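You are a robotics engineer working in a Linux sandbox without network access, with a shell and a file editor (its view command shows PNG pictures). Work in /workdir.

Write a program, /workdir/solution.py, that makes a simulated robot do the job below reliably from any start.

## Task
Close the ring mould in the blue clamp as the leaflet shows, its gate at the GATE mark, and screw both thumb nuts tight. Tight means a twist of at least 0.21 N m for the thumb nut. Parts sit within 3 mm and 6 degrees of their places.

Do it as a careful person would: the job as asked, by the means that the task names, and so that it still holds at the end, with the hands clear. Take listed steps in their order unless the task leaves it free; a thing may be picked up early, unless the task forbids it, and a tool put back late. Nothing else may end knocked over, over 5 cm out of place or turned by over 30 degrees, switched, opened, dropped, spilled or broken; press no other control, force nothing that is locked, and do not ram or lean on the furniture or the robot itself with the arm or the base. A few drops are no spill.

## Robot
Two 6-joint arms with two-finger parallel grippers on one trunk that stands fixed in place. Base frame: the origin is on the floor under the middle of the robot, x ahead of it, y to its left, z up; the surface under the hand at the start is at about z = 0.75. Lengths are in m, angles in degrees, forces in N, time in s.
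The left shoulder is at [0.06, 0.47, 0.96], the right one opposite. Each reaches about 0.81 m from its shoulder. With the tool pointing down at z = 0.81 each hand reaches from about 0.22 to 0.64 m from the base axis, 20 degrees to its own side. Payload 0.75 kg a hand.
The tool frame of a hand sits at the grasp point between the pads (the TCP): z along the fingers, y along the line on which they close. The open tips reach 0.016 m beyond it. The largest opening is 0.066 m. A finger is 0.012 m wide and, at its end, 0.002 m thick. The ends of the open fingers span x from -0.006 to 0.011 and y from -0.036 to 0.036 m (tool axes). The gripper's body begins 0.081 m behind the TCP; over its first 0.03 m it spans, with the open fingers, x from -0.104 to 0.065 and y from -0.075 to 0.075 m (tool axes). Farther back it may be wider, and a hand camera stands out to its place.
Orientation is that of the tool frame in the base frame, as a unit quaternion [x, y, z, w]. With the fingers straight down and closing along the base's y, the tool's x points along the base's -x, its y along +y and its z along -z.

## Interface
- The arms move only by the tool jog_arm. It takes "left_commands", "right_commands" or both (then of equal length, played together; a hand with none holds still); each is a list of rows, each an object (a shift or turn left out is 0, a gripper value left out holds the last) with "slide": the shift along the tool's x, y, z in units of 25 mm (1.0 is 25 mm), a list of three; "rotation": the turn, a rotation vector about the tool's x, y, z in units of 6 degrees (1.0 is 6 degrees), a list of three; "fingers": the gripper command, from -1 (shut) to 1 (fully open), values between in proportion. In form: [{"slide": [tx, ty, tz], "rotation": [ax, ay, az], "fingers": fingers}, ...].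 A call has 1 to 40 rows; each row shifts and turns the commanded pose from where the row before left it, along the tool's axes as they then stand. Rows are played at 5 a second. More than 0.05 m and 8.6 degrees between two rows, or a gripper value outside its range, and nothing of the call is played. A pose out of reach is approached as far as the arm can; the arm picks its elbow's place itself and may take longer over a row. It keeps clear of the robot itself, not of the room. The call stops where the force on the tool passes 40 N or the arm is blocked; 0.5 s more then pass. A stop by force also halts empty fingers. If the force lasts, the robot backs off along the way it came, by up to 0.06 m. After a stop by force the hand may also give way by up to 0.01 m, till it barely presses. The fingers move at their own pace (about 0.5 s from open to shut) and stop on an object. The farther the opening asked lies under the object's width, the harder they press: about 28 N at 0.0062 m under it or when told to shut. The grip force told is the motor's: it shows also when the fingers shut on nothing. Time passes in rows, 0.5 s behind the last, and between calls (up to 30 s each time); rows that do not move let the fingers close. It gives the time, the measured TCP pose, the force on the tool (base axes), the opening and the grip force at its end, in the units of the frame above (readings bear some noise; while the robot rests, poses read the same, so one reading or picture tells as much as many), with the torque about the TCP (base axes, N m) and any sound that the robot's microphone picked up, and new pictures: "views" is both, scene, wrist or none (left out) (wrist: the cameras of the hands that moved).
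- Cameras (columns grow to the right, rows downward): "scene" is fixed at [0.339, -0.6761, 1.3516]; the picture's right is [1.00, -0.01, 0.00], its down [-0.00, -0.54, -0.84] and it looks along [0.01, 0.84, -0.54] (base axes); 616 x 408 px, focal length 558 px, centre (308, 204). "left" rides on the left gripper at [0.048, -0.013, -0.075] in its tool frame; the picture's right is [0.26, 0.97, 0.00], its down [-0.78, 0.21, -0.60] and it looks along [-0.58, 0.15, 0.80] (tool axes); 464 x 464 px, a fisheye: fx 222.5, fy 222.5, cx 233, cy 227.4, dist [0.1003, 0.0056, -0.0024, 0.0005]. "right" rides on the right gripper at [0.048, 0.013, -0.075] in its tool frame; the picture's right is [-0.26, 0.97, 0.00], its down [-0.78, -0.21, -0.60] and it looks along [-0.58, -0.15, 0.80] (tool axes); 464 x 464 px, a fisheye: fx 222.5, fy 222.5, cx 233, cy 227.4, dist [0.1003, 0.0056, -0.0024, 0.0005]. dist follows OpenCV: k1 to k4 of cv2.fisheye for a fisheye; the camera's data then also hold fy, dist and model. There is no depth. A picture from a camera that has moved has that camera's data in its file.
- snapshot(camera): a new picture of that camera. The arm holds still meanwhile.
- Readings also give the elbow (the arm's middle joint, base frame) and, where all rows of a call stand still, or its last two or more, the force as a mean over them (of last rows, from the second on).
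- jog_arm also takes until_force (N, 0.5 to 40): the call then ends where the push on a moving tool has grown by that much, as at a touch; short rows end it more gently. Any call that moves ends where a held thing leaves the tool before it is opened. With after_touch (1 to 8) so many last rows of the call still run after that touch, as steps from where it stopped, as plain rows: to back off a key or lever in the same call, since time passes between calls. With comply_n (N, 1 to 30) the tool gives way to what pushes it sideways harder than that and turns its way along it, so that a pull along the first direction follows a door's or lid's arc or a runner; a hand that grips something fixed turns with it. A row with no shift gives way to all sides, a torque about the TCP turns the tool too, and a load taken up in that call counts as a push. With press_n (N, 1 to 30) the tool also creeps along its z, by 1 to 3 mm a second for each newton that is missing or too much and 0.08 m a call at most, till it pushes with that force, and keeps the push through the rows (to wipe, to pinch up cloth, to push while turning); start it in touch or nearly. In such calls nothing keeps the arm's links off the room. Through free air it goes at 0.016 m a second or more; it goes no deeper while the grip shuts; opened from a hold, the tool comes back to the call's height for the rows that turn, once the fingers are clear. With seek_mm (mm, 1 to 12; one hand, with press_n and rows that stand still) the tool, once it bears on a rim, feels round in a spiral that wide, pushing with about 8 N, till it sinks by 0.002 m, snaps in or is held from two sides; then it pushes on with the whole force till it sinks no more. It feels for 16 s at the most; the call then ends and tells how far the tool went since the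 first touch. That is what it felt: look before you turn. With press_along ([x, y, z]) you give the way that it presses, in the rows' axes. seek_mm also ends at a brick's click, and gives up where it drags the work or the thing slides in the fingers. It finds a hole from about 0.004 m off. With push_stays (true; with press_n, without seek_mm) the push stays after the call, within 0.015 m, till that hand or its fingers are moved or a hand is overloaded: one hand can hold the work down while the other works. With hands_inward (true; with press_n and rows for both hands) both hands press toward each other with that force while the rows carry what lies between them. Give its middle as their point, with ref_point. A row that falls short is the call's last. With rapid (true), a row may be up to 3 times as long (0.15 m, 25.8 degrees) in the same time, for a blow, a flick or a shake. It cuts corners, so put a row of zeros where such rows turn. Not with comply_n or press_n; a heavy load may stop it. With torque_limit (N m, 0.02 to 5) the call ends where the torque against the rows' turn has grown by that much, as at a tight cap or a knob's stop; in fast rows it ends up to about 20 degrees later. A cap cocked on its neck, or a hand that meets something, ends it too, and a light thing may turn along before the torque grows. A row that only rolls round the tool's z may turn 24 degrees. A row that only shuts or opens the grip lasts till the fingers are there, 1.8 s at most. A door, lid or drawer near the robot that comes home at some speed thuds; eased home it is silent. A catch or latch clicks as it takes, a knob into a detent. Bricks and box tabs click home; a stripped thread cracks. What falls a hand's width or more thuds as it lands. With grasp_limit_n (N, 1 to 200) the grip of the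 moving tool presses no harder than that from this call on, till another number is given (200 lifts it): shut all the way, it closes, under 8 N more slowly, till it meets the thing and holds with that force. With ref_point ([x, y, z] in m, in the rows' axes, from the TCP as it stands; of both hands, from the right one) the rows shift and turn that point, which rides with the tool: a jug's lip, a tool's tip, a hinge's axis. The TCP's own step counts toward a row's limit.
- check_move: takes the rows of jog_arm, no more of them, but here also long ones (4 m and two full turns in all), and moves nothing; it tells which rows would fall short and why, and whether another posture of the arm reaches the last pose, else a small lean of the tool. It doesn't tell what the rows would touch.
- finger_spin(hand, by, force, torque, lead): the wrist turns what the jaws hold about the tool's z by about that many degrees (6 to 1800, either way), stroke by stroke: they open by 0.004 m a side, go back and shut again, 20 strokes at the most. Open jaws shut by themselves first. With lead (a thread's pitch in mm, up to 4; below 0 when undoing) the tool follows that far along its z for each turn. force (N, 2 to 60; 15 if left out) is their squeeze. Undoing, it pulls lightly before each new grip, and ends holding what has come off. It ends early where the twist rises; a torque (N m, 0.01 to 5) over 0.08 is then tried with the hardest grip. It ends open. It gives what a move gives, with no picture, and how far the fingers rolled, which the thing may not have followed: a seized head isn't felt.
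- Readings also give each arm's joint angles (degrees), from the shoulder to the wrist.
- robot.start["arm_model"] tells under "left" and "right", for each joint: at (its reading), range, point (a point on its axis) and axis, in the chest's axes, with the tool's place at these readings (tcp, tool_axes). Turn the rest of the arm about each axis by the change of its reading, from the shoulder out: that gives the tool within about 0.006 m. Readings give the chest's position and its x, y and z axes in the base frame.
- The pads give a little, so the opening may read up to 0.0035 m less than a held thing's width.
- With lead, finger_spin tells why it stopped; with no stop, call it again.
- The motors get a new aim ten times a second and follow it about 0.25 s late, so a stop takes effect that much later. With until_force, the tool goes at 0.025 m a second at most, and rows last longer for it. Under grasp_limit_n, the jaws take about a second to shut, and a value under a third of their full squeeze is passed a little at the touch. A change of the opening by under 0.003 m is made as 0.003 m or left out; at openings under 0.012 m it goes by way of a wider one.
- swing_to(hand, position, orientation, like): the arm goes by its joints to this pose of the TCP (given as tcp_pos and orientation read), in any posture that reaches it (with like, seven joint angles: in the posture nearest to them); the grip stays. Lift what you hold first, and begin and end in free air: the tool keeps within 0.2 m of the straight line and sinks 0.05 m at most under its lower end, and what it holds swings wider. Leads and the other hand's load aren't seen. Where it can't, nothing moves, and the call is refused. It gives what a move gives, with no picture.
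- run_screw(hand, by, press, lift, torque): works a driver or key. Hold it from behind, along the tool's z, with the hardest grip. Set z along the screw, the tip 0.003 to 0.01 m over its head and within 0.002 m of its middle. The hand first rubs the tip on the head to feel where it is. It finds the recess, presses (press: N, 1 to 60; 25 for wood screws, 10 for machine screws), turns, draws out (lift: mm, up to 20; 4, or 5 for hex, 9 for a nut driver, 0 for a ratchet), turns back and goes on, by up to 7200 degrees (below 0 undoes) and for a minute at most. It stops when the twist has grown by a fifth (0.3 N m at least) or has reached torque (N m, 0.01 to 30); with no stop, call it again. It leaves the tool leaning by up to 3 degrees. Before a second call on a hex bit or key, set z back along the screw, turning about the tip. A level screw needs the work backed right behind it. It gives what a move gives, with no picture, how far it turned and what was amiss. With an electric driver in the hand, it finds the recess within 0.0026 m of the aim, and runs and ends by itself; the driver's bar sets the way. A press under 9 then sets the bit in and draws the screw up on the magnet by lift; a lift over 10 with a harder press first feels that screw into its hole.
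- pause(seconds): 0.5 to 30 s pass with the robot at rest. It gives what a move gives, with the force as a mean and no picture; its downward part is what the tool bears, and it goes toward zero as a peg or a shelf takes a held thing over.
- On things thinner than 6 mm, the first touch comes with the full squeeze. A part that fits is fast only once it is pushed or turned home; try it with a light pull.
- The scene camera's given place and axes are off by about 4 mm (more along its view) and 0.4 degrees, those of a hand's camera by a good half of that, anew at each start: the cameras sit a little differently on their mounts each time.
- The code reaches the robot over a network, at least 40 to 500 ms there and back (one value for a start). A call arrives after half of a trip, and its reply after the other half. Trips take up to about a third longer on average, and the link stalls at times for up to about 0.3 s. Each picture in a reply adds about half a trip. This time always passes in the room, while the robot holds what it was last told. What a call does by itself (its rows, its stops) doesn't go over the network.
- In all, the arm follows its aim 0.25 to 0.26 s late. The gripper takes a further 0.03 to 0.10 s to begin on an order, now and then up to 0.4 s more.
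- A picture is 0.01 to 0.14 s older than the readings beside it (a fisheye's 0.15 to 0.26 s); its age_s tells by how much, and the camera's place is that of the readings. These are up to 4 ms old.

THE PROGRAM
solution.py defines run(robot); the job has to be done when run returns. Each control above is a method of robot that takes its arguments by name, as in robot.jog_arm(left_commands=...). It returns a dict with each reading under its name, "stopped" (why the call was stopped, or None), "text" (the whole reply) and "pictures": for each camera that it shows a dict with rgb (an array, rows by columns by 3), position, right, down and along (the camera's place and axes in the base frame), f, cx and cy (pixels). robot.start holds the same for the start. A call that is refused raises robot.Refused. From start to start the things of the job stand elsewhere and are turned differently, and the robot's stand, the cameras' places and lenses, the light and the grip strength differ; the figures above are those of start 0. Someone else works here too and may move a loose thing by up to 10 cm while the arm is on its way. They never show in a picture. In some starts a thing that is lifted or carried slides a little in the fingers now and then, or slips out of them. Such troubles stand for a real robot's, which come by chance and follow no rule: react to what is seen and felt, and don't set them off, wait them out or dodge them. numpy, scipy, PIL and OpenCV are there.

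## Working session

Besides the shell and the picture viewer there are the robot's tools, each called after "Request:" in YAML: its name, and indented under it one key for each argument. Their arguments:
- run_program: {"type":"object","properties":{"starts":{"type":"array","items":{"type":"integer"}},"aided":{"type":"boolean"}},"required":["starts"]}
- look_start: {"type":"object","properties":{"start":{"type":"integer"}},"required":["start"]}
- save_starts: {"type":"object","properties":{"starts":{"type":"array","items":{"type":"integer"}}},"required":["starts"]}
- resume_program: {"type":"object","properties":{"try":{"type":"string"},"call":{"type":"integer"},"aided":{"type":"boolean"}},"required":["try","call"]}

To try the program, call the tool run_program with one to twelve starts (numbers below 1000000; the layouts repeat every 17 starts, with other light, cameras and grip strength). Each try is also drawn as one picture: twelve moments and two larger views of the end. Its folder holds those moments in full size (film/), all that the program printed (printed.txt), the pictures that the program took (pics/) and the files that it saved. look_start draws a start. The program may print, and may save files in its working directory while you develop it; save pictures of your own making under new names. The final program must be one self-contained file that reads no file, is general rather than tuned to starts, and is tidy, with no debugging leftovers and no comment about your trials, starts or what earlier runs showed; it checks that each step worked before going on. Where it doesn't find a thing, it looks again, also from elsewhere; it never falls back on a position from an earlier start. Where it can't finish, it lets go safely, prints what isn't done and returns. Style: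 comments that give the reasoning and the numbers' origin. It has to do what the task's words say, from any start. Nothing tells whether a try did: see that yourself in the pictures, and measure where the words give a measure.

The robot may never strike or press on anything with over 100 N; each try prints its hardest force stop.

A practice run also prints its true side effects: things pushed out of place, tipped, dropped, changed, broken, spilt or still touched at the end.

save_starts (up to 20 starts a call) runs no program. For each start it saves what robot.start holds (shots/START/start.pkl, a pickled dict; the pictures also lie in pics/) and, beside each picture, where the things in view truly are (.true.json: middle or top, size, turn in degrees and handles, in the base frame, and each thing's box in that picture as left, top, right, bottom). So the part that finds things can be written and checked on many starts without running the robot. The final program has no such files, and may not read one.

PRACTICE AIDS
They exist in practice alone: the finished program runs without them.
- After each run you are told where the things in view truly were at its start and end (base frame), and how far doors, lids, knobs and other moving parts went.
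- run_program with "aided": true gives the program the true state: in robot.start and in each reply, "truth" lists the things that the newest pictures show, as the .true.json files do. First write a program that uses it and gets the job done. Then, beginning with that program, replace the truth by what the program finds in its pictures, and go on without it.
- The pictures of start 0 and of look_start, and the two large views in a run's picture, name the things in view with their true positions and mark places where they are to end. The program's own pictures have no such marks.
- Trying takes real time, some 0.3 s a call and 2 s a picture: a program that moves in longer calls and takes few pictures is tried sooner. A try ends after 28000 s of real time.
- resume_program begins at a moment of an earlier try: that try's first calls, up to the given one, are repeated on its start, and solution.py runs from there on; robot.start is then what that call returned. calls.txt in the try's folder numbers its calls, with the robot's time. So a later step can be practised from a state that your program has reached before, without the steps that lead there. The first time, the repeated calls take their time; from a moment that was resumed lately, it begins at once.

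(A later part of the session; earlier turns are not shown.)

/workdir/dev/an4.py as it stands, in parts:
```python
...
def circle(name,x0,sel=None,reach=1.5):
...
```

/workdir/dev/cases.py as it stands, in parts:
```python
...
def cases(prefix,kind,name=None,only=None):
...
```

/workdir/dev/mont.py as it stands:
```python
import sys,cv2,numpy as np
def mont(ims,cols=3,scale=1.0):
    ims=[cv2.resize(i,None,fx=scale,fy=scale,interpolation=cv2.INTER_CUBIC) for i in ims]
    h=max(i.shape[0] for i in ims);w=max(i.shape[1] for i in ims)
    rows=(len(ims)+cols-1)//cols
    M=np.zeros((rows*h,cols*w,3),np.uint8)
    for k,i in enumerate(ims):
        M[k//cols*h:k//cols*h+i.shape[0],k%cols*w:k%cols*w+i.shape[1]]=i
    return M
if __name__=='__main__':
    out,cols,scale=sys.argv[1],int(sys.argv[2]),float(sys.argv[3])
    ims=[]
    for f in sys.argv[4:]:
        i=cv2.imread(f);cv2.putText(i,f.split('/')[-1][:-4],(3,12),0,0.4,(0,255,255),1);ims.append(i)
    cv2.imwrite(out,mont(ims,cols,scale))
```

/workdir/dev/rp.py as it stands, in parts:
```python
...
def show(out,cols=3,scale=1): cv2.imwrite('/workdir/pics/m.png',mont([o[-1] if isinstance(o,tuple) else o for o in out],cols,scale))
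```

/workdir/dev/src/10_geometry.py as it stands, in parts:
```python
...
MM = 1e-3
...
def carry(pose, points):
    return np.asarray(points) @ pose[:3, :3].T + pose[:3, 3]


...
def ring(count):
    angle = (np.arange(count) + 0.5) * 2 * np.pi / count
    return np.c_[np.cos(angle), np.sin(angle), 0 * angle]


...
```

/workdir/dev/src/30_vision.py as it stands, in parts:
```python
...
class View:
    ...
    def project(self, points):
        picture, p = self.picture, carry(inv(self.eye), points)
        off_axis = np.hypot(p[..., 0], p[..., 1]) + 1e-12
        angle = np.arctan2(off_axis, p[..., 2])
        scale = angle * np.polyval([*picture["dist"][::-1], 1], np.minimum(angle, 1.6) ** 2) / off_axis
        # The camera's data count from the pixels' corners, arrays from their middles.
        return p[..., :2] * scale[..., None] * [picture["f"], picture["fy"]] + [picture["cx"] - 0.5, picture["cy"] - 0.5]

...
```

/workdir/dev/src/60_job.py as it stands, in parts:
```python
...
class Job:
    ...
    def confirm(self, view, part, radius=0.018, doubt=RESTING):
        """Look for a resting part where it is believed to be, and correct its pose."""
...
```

```bash
cd /workdir; cat dev/src/70_steps.py; cat dev/hook.py dev/exp.py; sed -n 1,22p dev/src/30_vision.py | tail -14
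```

```text
# ---------------------------------------------------------------- the steps

ATTEMPTS = 8
DRAG = 4, 6, 8, 11, 14  # N: the soft arm is led ahead by these forces in turn, until the clamp has followed
NUT_START, NUT_SEAT, PITCH = 71.5, 64, 1.25  # mm; a nut drops 4.5 mm over the stud's tip before the thread begins
RUN_DOWN = 1950 * DEG  # that leaves a nut 0.7 mm short of its seat
# The twist asked for (0.21 N m), the wrist's friction (up to 0.1) and a reserve; the fingers slip at about 0.55.
TIGHT = 0.36
TWIST_RATE = 0.016 / DEG  # N m per radian, once a nut bears on its spacer


class Moulder(Job):
    most_twist = 0  # felt so far; the plate shares the load out, so the twist at one nut tells of both

    def steps(self):
        """The steps in the leaflet's order, as (name, action); an action is told whether it has been tried before.

        A part's place on its base and the height over that at which it first touches are in mm.
        """
        p = self.parts

        def installing(part, base, place, entry):
            return f"putting in a {part.name}", lambda again: self.install(part, base, frame(np.array(place) * MM), entry * MM, again)

        yield "finding the parts", self.survey
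        yield "drawing the clamp nearer", self.draw_near
        yield installing(p.pink, p.clamp, (0, 0, 14), 8)
        for pin, hole in zip(p.pins, PIN_HOLES):
            yield installing(pin, p.pink, (*hole, 7), 9)
        yield installing(p.core, p.pink, (*CORE_HOLE, 7), 9)
        yield installing(p.yellow, p.pink, (0, 0, 16), 11)
        yield "drawing the clamp nearer", self.draw_near  # the halves may have been in its way
        yield installing(p.plate, p.clamp, (0, 0, 46), 30)
        for spacer, x in zip(p.spacers, STUDS):
            yield installing(spacer, p.clamp, (x, 0, 54), 22)
        for nut, x in zip(p.nuts, STUDS):
            yield installing(nut, p.clamp, (x, 0, NUT_START), 4.5)
        yield "screwing the nuts down", self.run_down
        yield "tightening the nuts", self.tighten
        yield "seeing that both nuts are down on their spacers", self.inspect

    def persist(self, action):
        """Carry out a step; after trouble, free the hands and begin it anew."""
        for attempt in range(ATTEMPTS):
            try:
                if attempt:
                    self.free_hands()
                return action(attempt > 0)
            except (Trouble, self.robot.Refused, ValueError, cv2.error) as trouble:  # the last two: a fit broke down
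                print(f"Trouble: {trouble}")
        raise Trouble(f"a step failed {ATTEMPTS} times")

    def free_hands(self):
        """Stand what a hand holds on the table, and draw back a hand that is down among the things."""
        for arm in self.left, self.right:
            arm.relax()
            if not arm.held and arm.opening < 0.05:
                arm.fingers(arm.opening + 0.01)
            rise = TABLE + LIFT - carry(arm.tool, arm.point())[2]
            if rise > 0:
                arm.line(self.within_reach(arm, raised(arm.tool, rise)))
        for arm in self.left, self.right:
            if arm.held:
                self.set_down(arm, self.free_places(arm.held))

    def draw_near(self, again):
        """Slide the clamp by a stud until an upright hand reaches both, as far as there is room for that."""
        arm, clamp = self.left, self.parts.clamp
        if again:
            self.look_again(clamp)
        for _ in range(4):
            if overreach(arm, clamp.pose) < 0:
                return
            pull = plan_pull(arm, clamp, self.clutter(clamp.pose[:2, 3] + [-0.04, 0.03], clamp), self.around())
            if pull is None:
                return
            hold = inv(clamp.pose) @ pull.tool
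            self.travel(arm, raised(pull.tool, 0.065))
            arm.fingers(STUD_OPENING)
            self.see_clamp(arm.look())
            for height in 0.06, 0.03, 0:
                arm.settle(raised(clamp.pose @ hold, height), 1.5 * MM, 2 * MM)
            arm.close_on("stud", 8 * MM)
            start = arm.tool
            for force in DRAG:
                arm.line(frame(pull.direction * pull.length) @ start, 4 * MM, force * pull.direction)
                if (arm.tool - start)[:3, 3] @ pull.direction > pull.length - 4 * MM:
                    break
            arm.relax()
            arm.fingers(STUD_OPENING)
            for way in [(carry(arm.tool, TIPS) - carry(start, TIPS)) * [1, 1, 0] / 10] * 10:
                self.shift(clamp, pulled(clamp.pose, pull.stud, way))
            arm.line(raised(arm.tool, 0.065))
            self.look_again(clamp)

    def install(self, part, base, seat, entry, again):
        """Bring a part to the pose `seat` on `base`, which it enters from `entry` higher."""
        if again:
            self.draw_near(again)
            if self.seated(part, base, seat) and part not in self.parts.nuts:
                return
            if part.base is self.parts.board:
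                self.look_again(part.base)
            self.find([part], part.pose)
        self.fetch(part, base.pose @ seat)
        self.put(self.left, base, seat, entry)
        self.let_go(self.left)
        if not self.seated(part, base, seat):
            raise Trouble(f"the {part.name} isn't seen in its place")

    def seated(self, part, base, seat):
        """Whether the part is seen within 2.5 mm and 4 degrees of its place.

        Of a pin only the end is seen, so it takes two pictures to tell its height.
        """
        arm, needed = self.left, 2 if part.mirrors else 1
        for roll in (None, 60, -60, 120)[:needed + 2]:
            if roll:
                self.travel(arm, viewpoint(arm, carry(base.pose, seat[:3, 3]), 0.16, roll, 15))
            view = arm.look()
            self.confirm(view, self.parts.clamp)
            pose = level(base.pose @ seat)
            likeness = search(view, part, pose[2, 3], pose[:2, 3], 4 * MM, yaw_of(pose), 1)[0][0]
            seen = locate(view, part, pose, 4 * MM, PLACED, self.around(part))
            needed -= bool(likeness > 0.35 and seen and norm((seen.pose - pose)[:3, 3]) < 2.5 * MM
                           and norm(rotvec(inv(pose) @ seen.pose)[:2 if part.round else 3]) < 4 * DEG)
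            if not needed:
                part.pose, part.floor, part.base = pose, pose[2, 3], base
                return True
        return False

    # ---- the nuts

    def grasp_nut(self, nut, roll, point):
        """Close the upright hand on a nut on its stud, with `point` of the tool on its axis and the wrist at `roll`."""
        def pose():
            tool = frame(nut.pose[:3, 3] + 9 * MM * Z) @ DOWN
            return tool @ turn(Z, roll - arm.joints_for(tool @ frame(-point))[5]) @ frame(-point)

        arm = self.left
        nut.pose[2, 3] = TABLE + max(NUT_SEAT, NUT_START - PITCH * nut.turned / (2 * np.pi)) * MM
        arm.fingers(nut.width + 8 * MM)
        if apart(arm.tool, pose()) < 0.01 and arm.tool[2, 3] < pose()[2, 3] + 0.01:
            arm.roll(roll - arm.aim[5])
            self.confirm(arm.look(), self.parts.clamp, 0)  # the strokes make it creep
        else:
            self.travel(arm, raised(pose(), 0.025))
            self.see_clamp(arm.look())
            arm.settle(raised(pose(), 0.012), 1.5 * MM, 2 * MM)
        arm.settle(pose(), 1 * MM, 1 * MM)
        arm.close_on(nut.name, nut.width)

    def run_down(self, again):
        """Run both nuts nearly home; one that went all the way alone would tip the plate."""
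        arm = self.left
        if again:
            self.look_again(self.parts.clamp)
        for nut in self.parts.nuts:
            while nut.turned < RUN_DOWN - 20 * DEG:
                self.grasp_nut(nut, -STROKE, TIPS * Z)  # on the wrist's own axis, nothing else has to move
                nut.turned += arm.roll(min(2 * STROKE, RUN_DOWN - nut.turned))
                if arm.twist() > 0.25:
                    break

    def tighten(self, again):
        """Turn the nuts by turns, until each has been found tight after the other one."""
        if again:
            self.look_again(self.parts.clamp)
        tight = 0
        for nut in self.parts.nuts * 12:
            tight = tight + 1 if self.wrench(nut) else 0
            if tight == 3:
                self.left.fingers(nut.width + 8 * MM)
                return
        raise Trouble("the nuts don't get tight")

    def wrench(self, nut):
        """Turn a nut by up to 100 degrees, in steps that shrink as the twist grows; tell whether it is tight."""
        arm, felt = self.left, [0]
        self.grasp_nut(nut, -50 * DEG, TIPS)  # in the middle of the pads, or a high twist squeezes it out
        while arm.joints[5] < 50 * DEG and min(felt[-2:]) < TIGHT:
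            nut.turned += arm.roll(np.clip(0.6 * (TIGHT - self.most_twist) / TWIST_RATE, 2.5 * DEG, 12 * DEG), 4 * DEG)
            felt.append(arm.twist())
            self.most_twist = max(self.most_twist, felt[-1])
            arm.check_grip(nut.name, nut.width)
        arm.relax()
        return min(felt[-2:]) >= TIGHT

    def inspect(self, again):
        """A nut that had jammed higher up would feel tight too."""
        self.free_hands()
        self.look_again(self.parts.clamp)
        for nut, x in zip(self.parts.nuts, STUDS):
            if not self.seated(nut, self.parts.clamp, frame(np.array([x, 0, NUT_SEAT]) * MM)):
                raise Trouble("a nut isn't seen on its spacer")

    def withdraw(self, again):
        self.free_hands()
        self.park(self.left)
        self.park(self.right)


def run(robot):
    job = Moulder(robot)
    steps = list(job.steps())
    try:
        while steps:
            job.persist(steps[0][1])
            del steps[0]
        print("The mould is closed and both nuts are tight.")
    except Trouble as trouble:
        print(f"Gave up, for {trouble}. Not done:", "; ".join(name for name, _ in steps))
    try:
        job.persist(job.withdraw)
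    except Trouble:
        print("The hands could not be cleared.")


# ================= DEV HOOK
import pickle, time, traceback, sys
np.set_printoptions(precision=2, suppress=True, linewidth=200)
LOGF = open("dev.log", "w")
def say(*a):
    print(f"[{REC.n}]", *a, file=LOGF, flush=True)
class REC:
    n = 0; log = []
class Recorder:
    def __init__(s, robot):
        s.robot = robot; s.start = robot.start; s.Refused = robot.Refused
    def __getattr__(s, name):
        def call(**k):
            r = getattr(s.robot, name)(**k); REC.n += 1
            slim = dict(r)
            if r.get("pictures"):
                slim["pictures"] = {c: dict(p, rgb=cv2.imencode(".png", p["rgb"])[1]) for c, p in r["pictures"].items()}
            REC.log.append((name, k, slim))
            if r["stopped"] or "out of reach" in r["text"]: say("STOP", name, r["stopped"], "reach" in r["text"])
            return r
        return call
def true_pose(t):
    return frame(t["centre"][:2] + [t["foot_top_z"][0]], Z * t["yaw"] * DEG)
NAMES = {"clamp": "mould clamp", "pink half": "pink mould half", "yellow half": "yellow mould half"}
def truths(reply, part):
    return [t for t in reply.get("truth") or [] if t["name"] == NAMES.get(part.name, part.name)]
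def p6(T):
    return np.r_[T[:3, 3] / MM, rotvec(T) / DEG]
def trace(cls, name, show):
    f = getattr(cls, name)
    def g(*a, **k):
        r = f(*a, **k); say(name, *show(r, *a, **k)); return r
    setattr(cls, name, g)
_best = best_fit
FITS = []
def best_fit(view, part, guesses, *a):
    r = _best(view, part, guesses, *a)
    say("  fit", part.name, f"share {r.share:.2f} match {r.match:.2f} score {r.score:.2f}", p6(inv(guesses[0]) @ r.pose))
    FITS.append((REC.n, part.name, view.eye, r.pose, r.match))
    return r
def _err(arm, tool):
    return np.r_[(tool - arm.tool)[:3, 3] / MM, rotvec(tool @ inv(arm.tool)) / DEG]
trace(Arm, "line", lambda r, arm, tool, step=0, force=None: (arm.side[0], "err", _err(arm, tool), "F", force, "bias", arm.bias / DEG))
trace(Arm, "settle", lambda r, arm, tool, *a, **k: (norm(carry(tool, arm.point()) - carry(arm.tool, arm.point())) < 2.5 * MM or a[0] > 1.2 * MM, (carry(tool, arm.point()) - carry(arm.tool, arm.point())) / MM))
trace(Arm, "fingers", lambda r, arm, o: (f"{o/MM:.1f} -> {arm.opening/MM:.1f}",))
trace(Job, "sink", lambda r, *a: (f"left {r/MM:.2f}",)); Job.sink = staticmethod(Job.sink)
trace(Job, "calibrate", lambda r, job, arm, anchor: (arm.side, arm.offset / DEG, p6(anchor.pose), arm.mount[:3, 3] / MM))
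_so = Job.solve_offsets
def _so2(arm, anchor, s):
    r = _so(arm, anchor, s); say("solve", len(s), f"{r:.2f}", arm.offset / DEG); return r
Job.solve_offsets = staticmethod(_so2)
LOOKS = []
_look = Arm.look
def _look2(arm):
    v = _look(arm); LOOKS.append((REC.n, arm.side, v.tool, arm.mount, v.opening, arm.calibrated, arm.held and arm.held.name, arm.grip)); return v
Arm.look = _look2
def dev_run(robot, body):
    rec = Recorder(robot); t0 = time.process_time()
    try:
        body(rec)
    except Exception:
        say(traceback.format_exc()); _print(traceback.format_exc()[-60:])
    finally:
        pickle.dump((robot.start, REC.log, FITS), open("rec.pkl", "wb")); pickle.dump((getattr(REC, "base", 0), LOOKS), open("looks.pkl", "wb")); pickle.dump(CASES, open("cases.pkl", "wb")); say("cpu", time.process_time() - t0)
trace(Job, "spot", lambda r, job, view, part, *a: (part.name, *((r.sure, f"like {r.likeness:.2f} share {r.share:.2f} match {r.match:.2f} score {r.score:.2f}", p6(r.pose)) if r else ("-",))))
def report(job, reply, only=None):
    for part in job.around():
        ts = truths(reply, part)
        if ts and only in (None, part):
            t = min(ts, key=lambda t: norm(np.array(t["centre"][:2]) - part.pose[:2, 3]))
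            d = p6(inv(true_pose(t)) @ part.pose); d[:3] = (part.pose - true_pose(t))[:3, 3] / MM
            if part.round: d[5] = 0
            elif part.turns == 2: d[5] = (d[5] + 90) % 180 - 90
            say("vs truth", part.name, d, t["centre"], t["tilt"])
ARMKEYS = "balked hold offset calibrated bias grip aim mount shoulder links".split()
def checkpoint(job, tag):
    idx = lambda p: None if p is None else job.everything.index(p)
    st = dict(n=REC.n, start=job.robot.start, arms=[dict({k: getattr(a, k) for k in ARMKEYS}, held=idx(a.held)) for a in (job.left, job.right)],
              parts=[(p.pose, p.floor, idx(p.base)) for p in job.everything], turned=[p.turned for p in job.parts.nuts])
    pickle.dump(st, open(f"ck_{tag}.pkl", "wb")); say("checkpoint", tag)
def restore(robot, path):
    st = pickle.load(open(path, "rb")); now = robot.start; robot.start = st["start"]; job = Moulder(robot); REC.n = REC.base = st["n"]
    at = lambda i: None if i is None else job.everything[i]
    for p, (pose, floor, base) in zip(job.everything, st["parts"]): p.pose, p.floor, p.base = pose, floor, at(base)
    for p, t in zip(job.parts.nuts, st.get('turned', ())): p.turned = t
    for a, d in zip((job.left, job.right), st["arms"]):
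        a.__dict__.update(d); a.held = at(d["held"]); a.read(now)
    return job
_take = Job.take
def _take2(job, plan, part):
    say("take", part.name, plan.arm.side, f"cost {plan.cost:.1f} lean {np.degrees(np.arccos(-plan.tool[2,2])):.0f}", plan.arm.joints_for(plan.tool) / DEG); return _take(job, plan, part)
Job.take = _take2

trace(Job, "bites", lambda r, *a: (r,)); Job.bites = staticmethod(Job.bites)
trace(Moulder, "seated", lambda r, job, part, *a: (part.name, r))
trace(Moulder, "wrench", lambda r, job, nut: (r, f"turned {nut.turned / DEG:.0f}", " ".join(f"{100 * t:.0f}" for t in TW), TW.clear() or "", [t["yaw"] for t in truths(job.left.reply, nut)]))
TW = []
_tw = Arm.twist
def _tw2(arm):
    TW.append(_tw(arm)); return TW[-1]
Arm.twist = _tw2
_pp = plan_pull
def plan_pull(arm, clamp, *a):
    r = _pp(arm, clamp, *a); say("pull", f"over {overreach(arm, clamp.pose) / MM:.0f}", r and (r.stud / MM, r.direction, round(r.length / MM)), p6(clamp.pose)); return r
_search = search
def search(view, part, *a, **k):
    r = _search(view, part, *a, **k)
    if len(r) == 1: say("  fit search", part.name, f"{r[0][0]:.2f}")
    return r
_print = print
def print(*a, **k):
    if "file" in k: _print(*a, **k)
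    if "file" not in k: say("PRINT", *a, *([traceback.format_exc()] if sys.exc_info()[0] not in (None, Trouble) else []))
CASES = []
def _case(name):
    f = getattr(Moulder, name)
    def g(job, *a, **k):
        idx = lambda p: None if p is None else job.everything.index(p)
        c = dict(kind=name, n=REC.n, state=[(None if p.pose is None else p.pose.copy(), p.floor, idx(p.base)) for p in job.everything],
                 args=[("part", idx(x)) if isinstance(x, Part) else x for x in a if not isinstance(x, (View, Arm))])
        CASES.append(c); r = f(job, *a, **k); c["result"] = r if name == "confirm" else r and (r.sure, r.pose) if name == "spot" else None
        return r
    setattr(Moulder, name, g)
for _n in "confirm", "spot", "feel_grip": _case(_n)
_run = run
def body(robot):
    job = restore(robot, f"/workdir/runs/{RESUME[0]}/ck_{RESUME[1]}.pkl") if RESUME else Moulder(robot)
    steps = list(job.steps())
    first = RESUME and PREP and PREP(job)
    for number, (name, action) in enumerate(steps):
        if RESUME and number <= RESUME[1] or number > LAST: continue
        say("=====", number, name, f"t={job.left.reply['t']:.0f}")
        if first:
            job.free_hands(); job.persist(lambda again: action(True)); first = False
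        else:
            job.persist(action)
        checkpoint(job, number)
    job.free_hands(); job.park(job.left); job.park(job.right); print("done")
def run(robot):
    dev_run(robot, body)
def catch_up(job, call):
    """bring the aims from the checkpoint to a later call; gives the newest look before it"""
    d = f"/workdir/runs/{RESUME[0]}/"; log = pickle.load(open(d + "rec.pkl", "rb"))[1]
    for name, k, r in log[REC.n:call]:
        for arm in job.left, job.right:
            pose = arm.forward(arm.aim)
            for row in k.get(arm.side + "_commands", []):
                pose = pose @ frame(np.array(row.get("slide", [0, 0, 0])) * 0.025, np.array(row.get("rotation", [0, 0, 0])) * 6 * DEG)
            arm.aim = arm.inverse(pose)
            if arm.side + "_commands" in k and (r["stopped"] or "out of reach" in r["text"]):
                arm.read(r); arm.aim = arm.joints.copy()
    for arm in job.left, job.right: arm.read(log[call - 1][2])
    REC.n = REC.base = call
    return [l for l in pickle.load(open(d + "looks.pkl", "rb"))[1] if l[0] <= call][-1]
def PREP(job):
    l = catch_up(job, 351); arm = job.left
    arm.held, arm.grip, arm.hold = job.parts.core, l[7], inv(l[7]); arm.held.base = None; arm.read(arm.reply)
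    try: job.went_in(arm)
    except Trouble as t: print("Trouble:", t)
    return True
RESUME = None
LAST = 99
        self.picture, self.tool, self.opening, self.held, self.hues = picture, tool, opening, held, {}
        self.set_mount(mount)
        # The grey table fills most of every picture and serves as the white point.
        rgb = picture["rgb"].astype(np.float32)
        soft = cv2.GaussianBlur(rgb, (0, 0), 1)
        grey = (self.free > 0) & (np.ptp(soft, axis=2) < 0.25 * soft.max(2)) & (soft.max(2) > 50)
        self.rgb = rgb / np.median(soft[grey] if grey.any() else soft[self.free > 0], axis=0)
        r, g, b = np.moveaxis(self.rgb, 2, 0)
        self.tones = np.dstack([(r + g + b) / 3, r - g, (r + g) / 2 - b])

    def set_mount(self, mount):
        """Place the camera, and mask the fingers and the dark rim of the fisheye."""
        self.mount, self.eye = mount, self.tool @ mount
        row, column = np.indices(self.picture["rgb"].shape[:2])
```

```bash
cd /workdir; cat dev/cases.py dev/d6.py dev/tr3.py; ls runs | tail -30; nproc
```

```text
"""recorded vision cases, with the job's state at that moment"""
import sys;sys.path.insert(0,'/workdir/dev')
from rp import *
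os.makedirs('/tmp/rp',exist_ok=True);os.chdir('/tmp/rp');g=source();globals().update({k:v for k,v in g.items() if not k.startswith('__')})
NAMES={"clamp":"mould clamp","pink half":"pink mould half","yellow half":"yellow mould half"}
def true_pose(t): return frame(t["centre"][:2]+[t["foot_top_z"][0]],Z*t["yaw"]*DEG)
def cases(prefix,kind,name=None,only=None):
    for d in sorted(glob.glob(f'/workdir/runs/{prefix}*')):
        if not os.path.exists(d+'/cases.pkl'):continue
        start,log,_=pickle.load(open(d+'/rec.pkl','rb'));base,L=pickle.load(open(d+'/looks.pkl','rb'));L={l[0]:l for l in L};run=d.split('start')[-1]
        job=Moulder(SimpleNamespace(start=start));E=job.everything
        for c in pickle.load(open(d+'/cases.pkl','rb')):
            if c['kind']!=kind or c['n'] not in L or only and (int(run),c['n']) not in only:continue
            args=[E[a[1]] if isinstance(a,tuple) and a[0]=='part' else a for a in c['args']]
            n,side,tool,mount,op,cal,held,grip=L[c['n']]
            for p,(pose,floor,b) in zip(E,c['state']):p.pose,p.floor,p.base=pose,floor,None if b is None else E[b]
            held=held and min((p for p in E if p.name==held and p.pose is not None),key=lambda p:norm((p.pose-tool)[:3,3]))
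            part=args[0] if args else held
            if name and name not in part.name:continue
            r=fat(log[n-1-base][2]);arm=getattr(job,side);arm.tool,arm.mount,arm.opening,arm.held,arm.grip=tool,mount,op,held,grip
            yield SimpleNamespace(run=run,n=n,job=job,arm=arm,part=part,args=args[1:],result=c.get('result'),view=View(r['pictures'][side],tool,mount,op,held),
                truth=[t for t in r.get('truth') or [] if t['name']==NAMES.get(part.name,part.name)],all=r.get('truth'))
def tile(c,pose,text='',z=3,half=150):
    im=draw(g,c.view,c.part,pose,c.job.around(),z,half);cv2.putText(im,f'{c.run}:{c.n} {text}',(3,14),0,.5,(0,255,255),1);return im
from cases import *
def rel_flat(part):
    b=part.base;r=level(inv(b.pose)@part.pose);r[2,3]=part.floor-b.floor;return b.pose@r
R=[];VAR=[(7,19.7),(7,19),(7,18.5),(7.5,19),(7.5,18.5),(6.5,19)]
for d in sorted(glob.glob('/workdir/runs/04[3]*')+glob.glob('/workdir/runs/037*')):
    nm=d.split('/')[-1];takes=[]
    for c in cases(nm,'confirm','locating'):
        if c.args and c.args[0]==0.006 and c.arm.side=='left':
            job,part=c.job,c.part;delta=np.zeros((len(VAR),3));g['PIN_END']=Rim(7,19.7,hole=False)
            p0=part.pose.copy();job.confirm(c.view,part,.006);a=part.pose.copy();part.pose=p0
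            on=part.base is job.parts.board and job.confirm(c.view,part.base)
            for i,v in enumerate(VAR):
                g['PIN_END']=Rim(*v,hole=False)
                flat=level(p0);flat[2,3]=part.floor
                f=locate(c.view,part,rel_flat(part) if on else flat,.006,(3,3,.1,.1,.1,1) if on else RESTING,job.around())
                if f: delta[i]=(f.pose-a)[:3,3]@level(c.arm.tool)[:3,:3]/MM
            takes.append((c.n,delta,on,np.degrees(np.arccos(-c.arm.tool[2,2]))))
    seen=set()
    for c in cases(nm,'feel_grip','locating'):
        job=c.job;t=[k for k in takes if k[0]<c.n]
        if not t or t[-1][0] in seen or c.arm.side!='left' or apart(c.part.pose,job.parts.clamp.pose)>.07: continue
        t=t[-1];seen.add(t[0]);tp=min(c.truth,key=lambda t:norm(t['centre']-c.arm.tool[:3,3]));tk=[t for t in c.all if t['name']=='pink mould half'][0]
        job.confirm(c.view,job.parts.clamp);pink=job.parts.pink;job.confirm(c.view,pink,0,SEATED)
        e=(carry(c.part.pose,[0,0,.01])-carry(pink.pose@inv(true_pose(tk)),tp['centre']))@level(c.arm.tool)[:3,:3]/MM
        R.append([t[3],t[2],*(e+t[1]).ravel()])
R=np.array(R,float);np.save('/tmp/d6.npy',R)
for lab,m in ('board',R[:,1]>0),('table',R[:,1]==0),('lean<15',(R[:,0]<15)&(R[:,1]>0)),('lean>15',(R[:,0]>15)&(R[:,1]>0)):
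    print(lab,m.sum())
    for i,v in enumerate(VAR): print('  ',v,R[m,2+3*i:5+3*i].mean(0),R[m,2+3*i:5+3*i].std(0))
"""pin nearest the hand, relative to the pink half's holes: tr3.py RUN a b"""
import sys,pickle,glob,numpy as np
d=sorted(glob.glob(f'/workdir/runs/{sys.argv[1]}*'))[-1];s,log,f=pickle.load(open(d+'/rec.pkl','rb'));last=None
for n in range(int(sys.argv[2]),int(sys.argv[3])+1):
    name,k,r=log[n-1];tcp=np.array(r['left_tcp_pos']);T=r.get('truth') or []
    P=[t for t in T if t['name']=='locating pin']
    if not P or 'right_commands' in k: continue
    t=min(P,key=lambda t:np.linalg.norm(t['centre']-tcp));c=np.array(t['centre'])
    print(f"{n}:{len(k['left_commands'])} tcp{(tcp*1e3).round().astype(int)} pin-tcp{((c-tcp)*1e3).round().astype(int)} t{t['tilt']} o{r['left_opening']*1e3:.0f} F{np.round(r['left_ft_force']).astype(int)}".replace('  ',' ').replace('[ ','['))
043_start39
043_start40
043_start41
043_start42
043_start43
043_start44
044_start40
045_start39
046_start45
046_start46
046_start47
046_start48
046_start49
046_start50
046_start51
046_start52
046_start53
046_start54
047_start55
047_start56
047_start57
047_start58
047_start59
047_start60
047_start61
047_start62
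047_start63
047_start64
047_start65
047_start66
2
```

```bash
cd /workdir; cat dev/rp.py; awk '/===== 3 /,/Trouble/' runs/047_start63/dev.log | grep -v " line " | cut -c1-170 | head -70
```

```text
"""offline helpers: load the current sources, replay a recorded run, draw fits"""
import sys,glob,pickle,os,cv2,numpy as np
sys.path.insert(0,'/workdir/dev')
from mont import mont
np.set_printoptions(precision=2,suppress=True,linewidth=200)
def source(*extra):
    g={'__name__':'sol'}
    for f in sorted(glob.glob('/workdir/dev/src/*.py'))+['/workdir/dev/'+e for e in extra]:
        exec(compile(open(f).read(),f,'exec'),g)
    return g
def rundir(n):
    return sorted(glob.glob(f'/workdir/runs/{n}*'))[0] if n else max(glob.glob('/workdir/runs/*'),key=os.path.getmtime)
def fat(r):
    r=dict(r)
    if r.get('pictures'): r['pictures']={c:dict(p,rgb=cv2.imdecode(p['rgb'],1)) for c,p in r['pictures'].items()}
    return r
class End(BaseException): pass
class Replay:
    class Refused(Exception): pass
    def __init__(s,n,upto=10**9):
        s.start,s.log,s.fits=pickle.load(open(rundir(n)+'/rec.pkl','rb'));s.i=0;s.upto=upto
    def __getattr__(s,name):
        def call(**k):
            if s.i>=min(len(s.log),s.upto): raise End()
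            nm,kk,r=s.log[s.i];s.i+=1
            if nm!=name or set(k)!=set(kk): print('diverged at',s.i,name,list(k),'vs',nm,list(kk));raise End()
            return fat(r)
        return call
def draw(g,view,part,pose,others=(),z=3,half=None,gamma=0.8,im=None):
    o=g['outline'](view,part,pose,others)
    im=cv2.resize((255*(view.picture['rgb'][:,:,::-1]/255)**gamma).astype(np.uint8),None,fx=z,fy=z,interpolation=cv2.INTER_CUBIC)
    if len(o.pixels):
        d,c=g['find_edges'](view,o,2,part.hue);d=np.where(c>.05,abs(d),9).min(1);c=(d<9)*1.
        for u,dd,cc,sh in zip(o.pixels,d,c,o.sharp):
            cv2.circle(im,tuple(int(v) for v in (u+.5)*z),1,(255,0,255) if cc<.06 else (255,128,0) if not sh else (0,255,0) if abs(dd)<.7 else (0,0,255),-1)
    if half:
        c=(view.project(g['carry'](pose,[0,0,getattr(part,'height',0)/2]))*z).astype(int);c=np.clip(c,half,464*z-half)
        im=im[c[1]-half:c[1]+half,c[0]-half:c[0]+half].copy()
    return im
def replay(n,upto=10**9,extra=('hook.py','exp.py'),keep=lambda n,name:True,z=3,half=None):
    """re-run the program on the recorded replies; gives (globals, [(call,name,image)])"""
    os.makedirs('/tmp/rp',exist_ok=True);os.chdir('/tmp/rp');g=source(*extra);R=Replay(n,upto);out=[];f=g['best_fit']
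    def fit(v,p,guesses,doubt,others,*a):
        r=f(v,p,guesses,doubt,others,*a)
        if keep(R.i,p.name):
            im=draw(g,v,p,r.pose,others,z,half);cv2.putText(im,f'{R.i} {p.name} {r.match:.2f}',(3,14),0,.5,(0,255,255),1);out.append((R.i,p.name,im))
        return r
    g['best_fit']=fit
    try: g['run'](R)
    except End: pass
    os.chdir('/workdir');return g,out
def show(out,cols=3,scale=1): cv2.imwrite('/workdir/pics/m.png',mont([o[-1] if isinstance(o,tuple) else o for o in out],cols,scale))
[134] ===== 3 putting in a locating pin t=330
[134] take locating pin left cost 2.0 lean 20 [-62.16  72.69  32.41   2.2   55.94  -2.46]
[139] fingers 20.0 -> 20.2
[140]   fit fittings board share 0.74 match 1.00 score 0.87 [ 0.11 -0.34  0.69 -0.4   0.14  0.01]
[140]   fit locating pin share 1.00 match 0.92 score 0.73 [ 2.01 -0.06  0.    0.   -0.    0.  ]
[140]   fit search locating pin 0.88
[140]   fit locating pin share 1.00 match 0.75 score 0.49 [-1.91 -0.51 -0.    0.   -0.    0.  ]
[142] settle True [ 1.27 -0.09 -0.42]
[143]   fit fittings board share 0.64 match 1.00 score 0.89 [ 0.13  0.04  0.91 -0.41  0.09  0.07]
[143]   fit locating pin share 1.00 match 0.57 score 0.39 [ 0.11  0.3   0.   -0.    0.   -0.  ]
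[143]   fit search locating pin 0.88
[143]   fit locating pin share 1.00 match 0.57 score 0.39 [-1.9  -0.95 -0.    0.   -0.    0.  ]
[144] settle True [ 0.11  0.43 -0.48]
[148] settle True [-0.38  0.35 -0.18]
[150] fingers 0.0 -> 6.7
[155]   fit clamp share 0.76 match 1.00 score 0.96 [0.1  0.57 0.58 0.03 0.03 0.19]
[155]   fit pink half share 1.00 match 0.98 score 0.94 [ 0.42 -0.1   0.73 -0.14 -0.06  0.03]
[156] settle True [-0.19  1.23 -0.07]
[157]   fit clamp share 0.75 match 1.00 score 0.94 [ 0.16  0.21  0.59  0.07  0.05 -0.09]
[157]   fit pink half share 1.00 match 0.98 score 0.93 [-0.01 -0.03  0.75 -0.11 -0.08  0.04]
[160] settle True [ 0.41 -0.75  0.7 ]
[163] sink left 8.05
[165]   fit clamp share 0.71 match 1.00 score 0.92 [-0.32 -0.19  0.56  0.01  0.03  0.09]
[165]   fit pink half share 1.00 match 1.00 score 0.93 [-0.01  0.03  0.73 -0.15 -0.03 -0.02]
[167] settle True [-0.25 -0.25 -0.05]
[170] sink left 7.95
[172]   fit clamp share 0.70 match 1.00 score 0.91 [ 0.09 -0.23  0.56  0.05  0.05 -0.1 ]
[172]   fit pink half share 1.00 match 1.00 score 0.93 [-0.11 -0.01  0.71 -0.08 -0.04 -0.04]
[174] settle True [ 0.24  0.18 -0.28]
[177] sink left 7.78
[179]   fit clamp share 0.71 match 1.00 score 0.93 [-0.07  0.04  0.66  0.06  0.08  0.06]
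[179]   fit pink half share 0.92 match 1.00 score 0.94 [-0.1  -0.35  0.74 -0.05 -0.13  0.3 ]
[183] settle True [0.7  0.25 0.42]
[188] sink left 8.00
[190]   fit clamp share 0.71 match 0.99 score 0.89 [ 0.13  0.09  0.61 -0.06  0.04 -0.01]
[190]   fit pink half share 1.00 match 1.00 score 0.95 [-0.05 -0.08  0.77 -0.17 -0.06  0.01]
[191] settle True [ 0.13 -0.06  0.32]
[194] sink left 7.70
[196]   fit clamp share 0.71 match 0.99 score 0.91 [-0.23  0.1   0.63  0.09  0.1   0.03]
[196]   fit pink half share 0.99 match 1.00 score 0.94 [-0.07 -0.05  0.76  0.02 -0.07  0.  ]
[198] settle True [ 0.3   0.12 -0.16]
[201] sink left 7.97
[203]   fit clamp share 0.71 match 1.00 score 0.90 [-0.03 -0.08  0.55  0.04  0.09 -0.04]
[203]   fit pink half share 1.00 match 0.99 score 0.93 [-0.07 -0.04  0.66 -0.1  -0.04 -0.11]
[205] settle True [ 0.16 -0.05 -0.61]
[209] sink left 8.01
[211]   fit clamp share 0.71 match 1.00 score 0.90 [ 0.19 -0.04  0.66  0.08 -0.01  0.01]
[211]   fit pink half share 1.00 match 1.00 score 0.93 [ 0.11  0.03  0.81 -0.07 -0.1   0.02]
[214] settle True [ 0.59 -0.32  0.8 ]
[217] sink left 7.60
[219]   fit clamp share 0.64 match 1.00 score 0.89 [ 0.19  0.02  0.41  0.04 -0.03  0.05]
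[219]   fit pink half share 1.00 match 1.00 score 0.93 [ 0.11 -0.01  0.55 -0.18 -0.12 -0.09]
[220] settle True [-0.05  0.41  0.73]
[223] sink left 8.10
[225]   fit clamp share 0.72 match 0.99 score 0.93 [-0.18  0.    0.56  0.04  0.06 -0.1 ]
[225]   fit pink half share 0.91 match 1.00 score 0.95 [ 0.08 -0.03  0.65 -0.06 -0.09  0.01]
[228] settle True [-0.   -0.51 -0.36]
[232] sink left 8.17
[234]   fit clamp share 0.66 match 1.00 score 0.89 [0.   0.   0.72 0.03 0.04 0.04]
[234]   fit pink half share 1.00 match 1.00 score 0.94 [-0.05 -0.    0.88 -0.08 -0.08 -0.  ]
[236] settle True [-0.33 -0.03 -0.24]
[240] sink left 7.07
[242]   fit clamp share 0.74 match 0.98 score 0.93 [-0.13  0.23  0.59  0.07  0.04  0.11]
[242]   fit pink half share 0.92 match 1.00 score 0.96 [ 0.1  -0.01  0.68  0.02 -0.07  0.01]
[243] settle True [-0.17 -0.32 -0.54]
[246] sink left 9.35
[247] PRINT Trouble: the locating pin doesn't go in
```

```bash
cd /workdir; grep -n "take\|PRINT\|=====" runs/047_start63/dev.log | cut -c1-170 | head -50;  python3 dev/tr3.py 047_start63 130 200
```

```text
1:[0] ===== 0 finding the parts t=0
112:[58] ===== 1 drawing the clamp nearer t=183
149:[102] ===== 2 putting in a pink half t=275
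150:[102] take pink half left cost 2.8 lean 10 [-28.33  52.38  73.4    0.68  45.25   3.66]
193:[134] ===== 3 putting in a locating pin t=330
194:[134] take locating pin left cost 2.0 lean 20 [-62.16  72.69  32.41   2.2   55.94  -2.46]
351:[247] PRINT Trouble: the locating pin doesn't go in
400:[291] take locating pin left cost 1.8 lean 0 [-50.23  66.71  40.72   1.57  73.62  24.73]
428:[311] PRINT Trouble: the left arm doesn't get to where it is needed
465:[335] take locating pin left cost 2.4 lean 0 [ -49.38   65.9    42.32    1.56   72.84 -154.4 ]
487:[347] PRINT Trouble: the fingers aren't closed on the locating pin
523:[371] take locating pin left cost 2.1 lean 0 [ -47.97   67.83   38.48    1.56   74.74 -153.02]
543:[381] PRINT Trouble: the fingers aren't closed on the locating pin
579:[404] take locating pin left cost 2.4 lean 0 [ -47.86   67.85   38.45    1.56   74.76 -152.91]
606:[421] PRINT Trouble: the fingers aren't closed on the locating pin
640:[443] take locating pin left cost 2.3 lean 0 [ -47.86   67.92   38.3     1.56   74.83 -152.9 ]
660:[453] PRINT Trouble: the fingers aren't closed on the locating pin
696:[476] take locating pin left cost 2.5 lean 0 [ -47.92   67.85   38.44    1.56   74.76 -152.96]
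721:[491] PRINT Trouble: the fingers aren't closed on the locating pin
757:[514] take locating pin left cost 2.3 lean 0 [ -47.87   67.92   38.3     1.56   74.83 -152.92]
778:[525] PRINT Trouble: the fingers aren't closed on the locating pin
130:1 tcp[431 82 789] pin-tcp[-63 -185 -23] t0 o45 F[1 -1 12]
131:1 tcp[431 82 789] pin-tcp[-63 -185 -23] t0 o45 F[-1 1 -1]
132:2 tcp[430 81 789] pin-tcp[-62 -184 -23] t0 o54 F[4 -5 -1]
133:8 tcp[431 81 820] pin-tcp[-63 -184 -54] t0 o54 F[0 1 -2]
134:1 tcp[431 81 820] pin-tcp[-63 -184 -54] t0 o54 F[1 -2 -2]
135:6 tcp[431 81 863] pin-tcp[-63 -184 -97] t0 o54 F[1 -1 -1]
136:40 tcp[370 -97 863] pin-tcp[-2 -6 -97] t0 o54 F[-3 5 0]
137:1 tcp[370 -97 863] pin-tcp[-2 -6 -97] t0 o54 F[-2 4 -1]
138:4 tcp[369 -99 839] pin-tcp[-1 -4 -73] t0 o54 F[0 -1 1]
139:2 tcp[368 -99 837] pin-tcp[0 -4 -71] t0 o20 F[0 3 1]
140:1 tcp[368 -99 837] pin-tcp[0 -4 -71] t0 o20 F[-2 3 0]
141:4 tcp[366 -97 814] pin-tcp[2 -6 -48] t0 o20 F[1 -1 2]
142:2 tcp[364 -97 811] pin-tcp[4 -6 -45] t0 o20 F[0 1 2]
143:1 tcp[364 -97 810] pin-tcp[4 -6 -43] t0 o20 F[0 1 2]
144:3 tcp[366 -97 788] pin-tcp[3 -6 -22] t0 o20 F[0 1 2]
145:2 tcp[366 -96 782] pin-tcp[3 -7 -16] t0 o20 F[-1 0 1]
146:2 tcp[366 -96 782] pin-tcp[2 -7 -16] t0 o20 F[4 -7 -3]
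147:2 tcp[366 -97 782] pin-tcp[2 -6 -16] t0 o20 F[3 -6 -2]
148:2 tcp[366 -97 785] pin-tcp[2 -6 -19] t0 o20 F[4 -8 -3]
149:1 tcp[366 -98 784] pin-tcp[2 -5 -18] t0 o20 F[-1 1 -1]
150:2 tcp[365 -97 784] pin-tcp[2 -7 -18] t1 o7 F[-2 3 0]
151:7 tcp[365 -97 808] pin-tcp[2 -8 -17] t1 o7 F[0 -1 -3]
152:9 tcp[365 -97 875] pin-tcp[2 -7 -18] t1 o7 F[1 -2 -2]
153:10 tcp[416 65 880] pin-tcp[2 -7 -17] t1 o7 F[4 -6 -1]
154:7 tcp[418 64 828] pin-tcp[2 -8 -17] t1 o7 F[0 -1 2]
155:1 tcp[418 64 827] pin-tcp[2 -7 -17] t1 o7 F[0 -1 2]
156:2 tcp[418 64 818] pin-tcp[3 -8 -18] t1 o7 F[1 -1 2]
157:1 tcp[419 65 817] pin-tcp[2 -7 -17] t1 o7 F[-1 -2 1]
158:2 tcp[417 66 810] pin-tcp[3 -8 -17] t1 o7 F[0 -1 2]
159:2 tcp[418 67 810] pin-tcp[2 -8 -18] t1 o7 F[0 0 -1]
160:2 tcp[418 66 810] pin-tcp[2 -8 -17] t1 o7 F[0 0 -1]
161:2 tcp[419 65 807] pin-tcp[2 -7 -17] t1 o7 F[1 0 2]
162:2 tcp[419 65 807] pin-tcp[2 -8 -17] t1 o7 F[-1 0 4]
163:2 tcp[419 65 807] pin-tcp[2 -8 -18] t1 o7 F[-3 2 11]
164:2 tcp[419 64 815] pin-tcp[2 -7 -18] t1 o7 F[1 -2 -2]
165:1 tcp[419 64 815] pin-tcp[2 -8 -17] t1 o7 F[1 -2 -2]
166:2 tcp[419 66 811] pin-tcp[3 -8 -17] t1 o7 F[1 0 1]
167:2 tcp[418 66 811] pin-tcp[2 -7 -17] t1 o7 F[-1 1 0]
168:2 tcp[418 67 808] pin-tcp[3 -8 -18] t1 o7 F[-2 1 1]
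169:2 tcp[420 65 807] pin-tcp[3 -8 -17] t1 o7 F[-2 2 3]
170:2 tcp[420 65 807] pin-tcp[2 -8 -17] t1 o7 F[2 -1 9]
171:2 tcp[421 64 814] pin-tcp[2 -7 -17] t2 o7 F[2 -2 -2]
172:1 tcp[421 64 815] pin-tcp[2 -7 -18] t2 o7 F[2 -3 -2]
173:2 tcp[418 68 810] pin-tcp[2 -7 -17] t1 o7 F[-1 1 1]
174:2 tcp[417 67 811] pin-tcp[3 -8 -17] t1 o7 F[-1 2 0]
175:2 tcp[418 68 808] pin-tcp[3 -8 -18] t1 o7 F[1 0 1]
176:2 tcp[419 66 807] pin-tcp[2 -8 -17] t1 o7 F[-1 3 6]
177:2 tcp[419 66 807] pin-tcp[2 -7 -18] t1 o7 F[0 0 11]
178:2 tcp[418 66 812] pin-tcp[3 -7 -17] t1 o7 F[1 0 -3]
179:1 tcp[419 66 813] pin-tcp[2 -8 -17] t1 o7 F[1 -1 -2]
180:2 tcp[421 65 811] pin-tcp[2 -8 -18] t1 o7 F[-3 3 1]
181:2 tcp[419 65 810] pin-tcp[2 -8 -18] t1 o7 F[-1 2 -2]
182:2 tcp[418 64 810] pin-tcp[2 -7 -17] t1 o7 F[1 0 -2]
183:2 tcp[418 63 810] pin-tcp[2 -7 -17] t1 o7 F[1 -2 -1]
184:2 tcp[418 64 809] pin-tcp[3 -8 -17] t1 o7 F[2 -1 2]
185:2 tcp[419 63 809] pin-tcp[3 -7 -18] t1 o7 F[-1 0 2]
186:2 tcp[419 63 807] pin-tcp[2 -7 -17] t1 o7 F[0 2 8]
187:2 tcp[419 63 807] pin-tcp[2 -7 -17] t1 o7 F[-2 3 5]
188:2 tcp[419 63 807] pin-tcp[2 -8 -17] t1 o7 F[0 1 9]
189:2 tcp[419 63 815] pin-tcp[2 -7 -17] t1 o7 F[1 -1 -2]
190:1 tcp[419 63 815] pin-tcp[2 -8 -17] t1 o7 F[0 -1 -2]
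191:2 tcp[417 65 811] pin-tcp[2 -8 -18] t1 o7 F[0 0 2]
192:2 tcp[417 65 808] pin-tcp[2 -8 -17] t1 o7 F[0 1 1]
193:2 tcp[418 64 807] pin-tcp[2 -7 -17] t1 o7 F[0 0 3]
194:2 tcp[418 64 807] pin-tcp[2 -7 -18] t1 o7 F[-3 3 11]
195:2 tcp[417 64 814] pin-tcp[3 -7 -17] t1 o7 F[1 0 -4]
196:1 tcp[418 64 815] pin-tcp[3 -7 -18] t1 o7 F[0 0 -3]
197:2 tcp[420 65 812] pin-tcp[2 -7 -18] t2 o7 F[-4 4 0]
198:2 tcp[419 65 811] pin-tcp[2 -7 -17] t1 o7 F[-3 3 1]
199:2 tcp[419 66 808] pin-tcp[3 -8 -18] t1 o7 F[-1 1 0]
200:2 tcp[420 64 807] pin-tcp[3 -7 -17] t1 o7 F[-3 3 4]
```

```bash
cd /workdir; grep -n "take locating\|PRINT" runs/047_start59/dev.log runs/047_start61/dev.log | cut -c1-170 | head -20; cat > dev/e1.py <<'E'
from cases import *
T=[]
for run in '047_start63','047_start61','047_start59':
    k=0
    for c in cases(run,'confirm','locating'):
        if k>=(4 if '63' in run else 4): break
        k+=1
        job,part=c.job,c.part;p0=part.pose.copy();job.confirm(c.view,part,*c.args)
        z=8;im=cv2.resize(c.view.picture['rgb'][:,:,::-1],None,fx=z,fy=z,interpolation=cv2.INTER_CUBIC)
        raw=im.copy()
        for pose,col in (p0,(255,0,0)),(part.pose,(0,0,255)):
            for u in c.view.project(carry(pose,ring(16)*3.5*MM+19.5*MM*Z)): cv2.circle(im,tuple(int(v) for v in (u+.5)*z),1,col,-1)
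        cc=(c.view.project(carry(p0,[0,0,.017]))*z).astype(int)
        t=im[cc[1]-170:cc[1]+170,cc[0]-170:cc[0]+170].copy();cv2.putText(t,f'{c.run}:{c.n}',(3,14),0,.5,(0,255,255),1);T.append(t)
show(T,4)
E
cd dev && python3 e1.py
```

```text
runs/047_start59/dev.log:171:[113] take locating pin left cost 1.9 lean 20 [-69.03  72.81  32.32   4.11  53.22  -8.23]
runs/047_start59/dev.log:241:[160] take locating pin left cost 3.1 lean 30 [-68.88  76.09  28.64   6.63  43.91  -9.55]
runs/047_start59/dev.log:461:[302] PRINT Trouble: the locating pin isn't seen in its place
runs/047_start59/dev.log:498:[325] take locating pin left cost 0.5 lean 0 [-53.18  54.38  61.65   0.59  62.08   9.1 ]
runs/047_start59/dev.log:586:[387] PRINT Trouble: the locating pin isn't seen in its place
runs/047_start59/dev.log:624:[410] take locating pin left cost 0.5 lean 0 [-53.7   50.97  68.15   0.59  58.98  53.6 ]
runs/047_start59/dev.log:643:[421] PRINT Trouble: the fingers aren't closed on the locating pin
runs/047_start59/dev.log:681:[444] take locating pin left cost 0.5 lean 0 [-53.74  50.83  68.41   0.59  58.86  53.55]
runs/047_start59/dev.log:703:[458] PRINT Trouble: the fingers aren't closed on the locating pin
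runs/047_start59/dev.log:739:[481] take locating pin left cost 0.5 lean 0 [-53.76  50.78  68.51   0.59  58.82  53.51]
runs/047_start59/dev.log:758:[492] PRINT Trouble: the fingers aren't closed on the locating pin
runs/047_start59/dev.log:795:[514] take locating pin left cost 0.5 lean 0 [-53.63  50.92  68.26   0.59  58.92  53.67]
runs/047_start59/dev.log:817:[526] PRINT Trouble: the fingers aren't closed on the locating pin
runs/047_start59/dev.log:855:[549] take locating pin left cost 1.0 lean 10 [-57.37  46.41  80.92   9.85  43.67 -46.09]
runs/047_start59/dev.log:879:[565] PRINT Trouble: the fingers aren't closed on the locating pin
runs/047_start59/dev.log:916:[587] take locating pin left cost 0.5 lean 0 [-53.77  50.85  68.37   0.59  58.88  38.53]
runs/047_start59/dev.log:934:[597] PRINT Trouble: the fingers aren't closed on the locating pin
runs/047_start61/dev.log:153:[93] take locating pin left cost 2.8 lean 30 [-52.91  72.34  35.75  -6.32  42.8    9.01]
runs/047_start61/dev.log:245:[155] PRINT Trouble: the locating pin isn't seen in its place
runs/047_start61/dev.log:281:[179] take locating pin left cost 1.0 lean 0 [-45.35  53.81  65.73  -1.13  61.05 -31.37]
```

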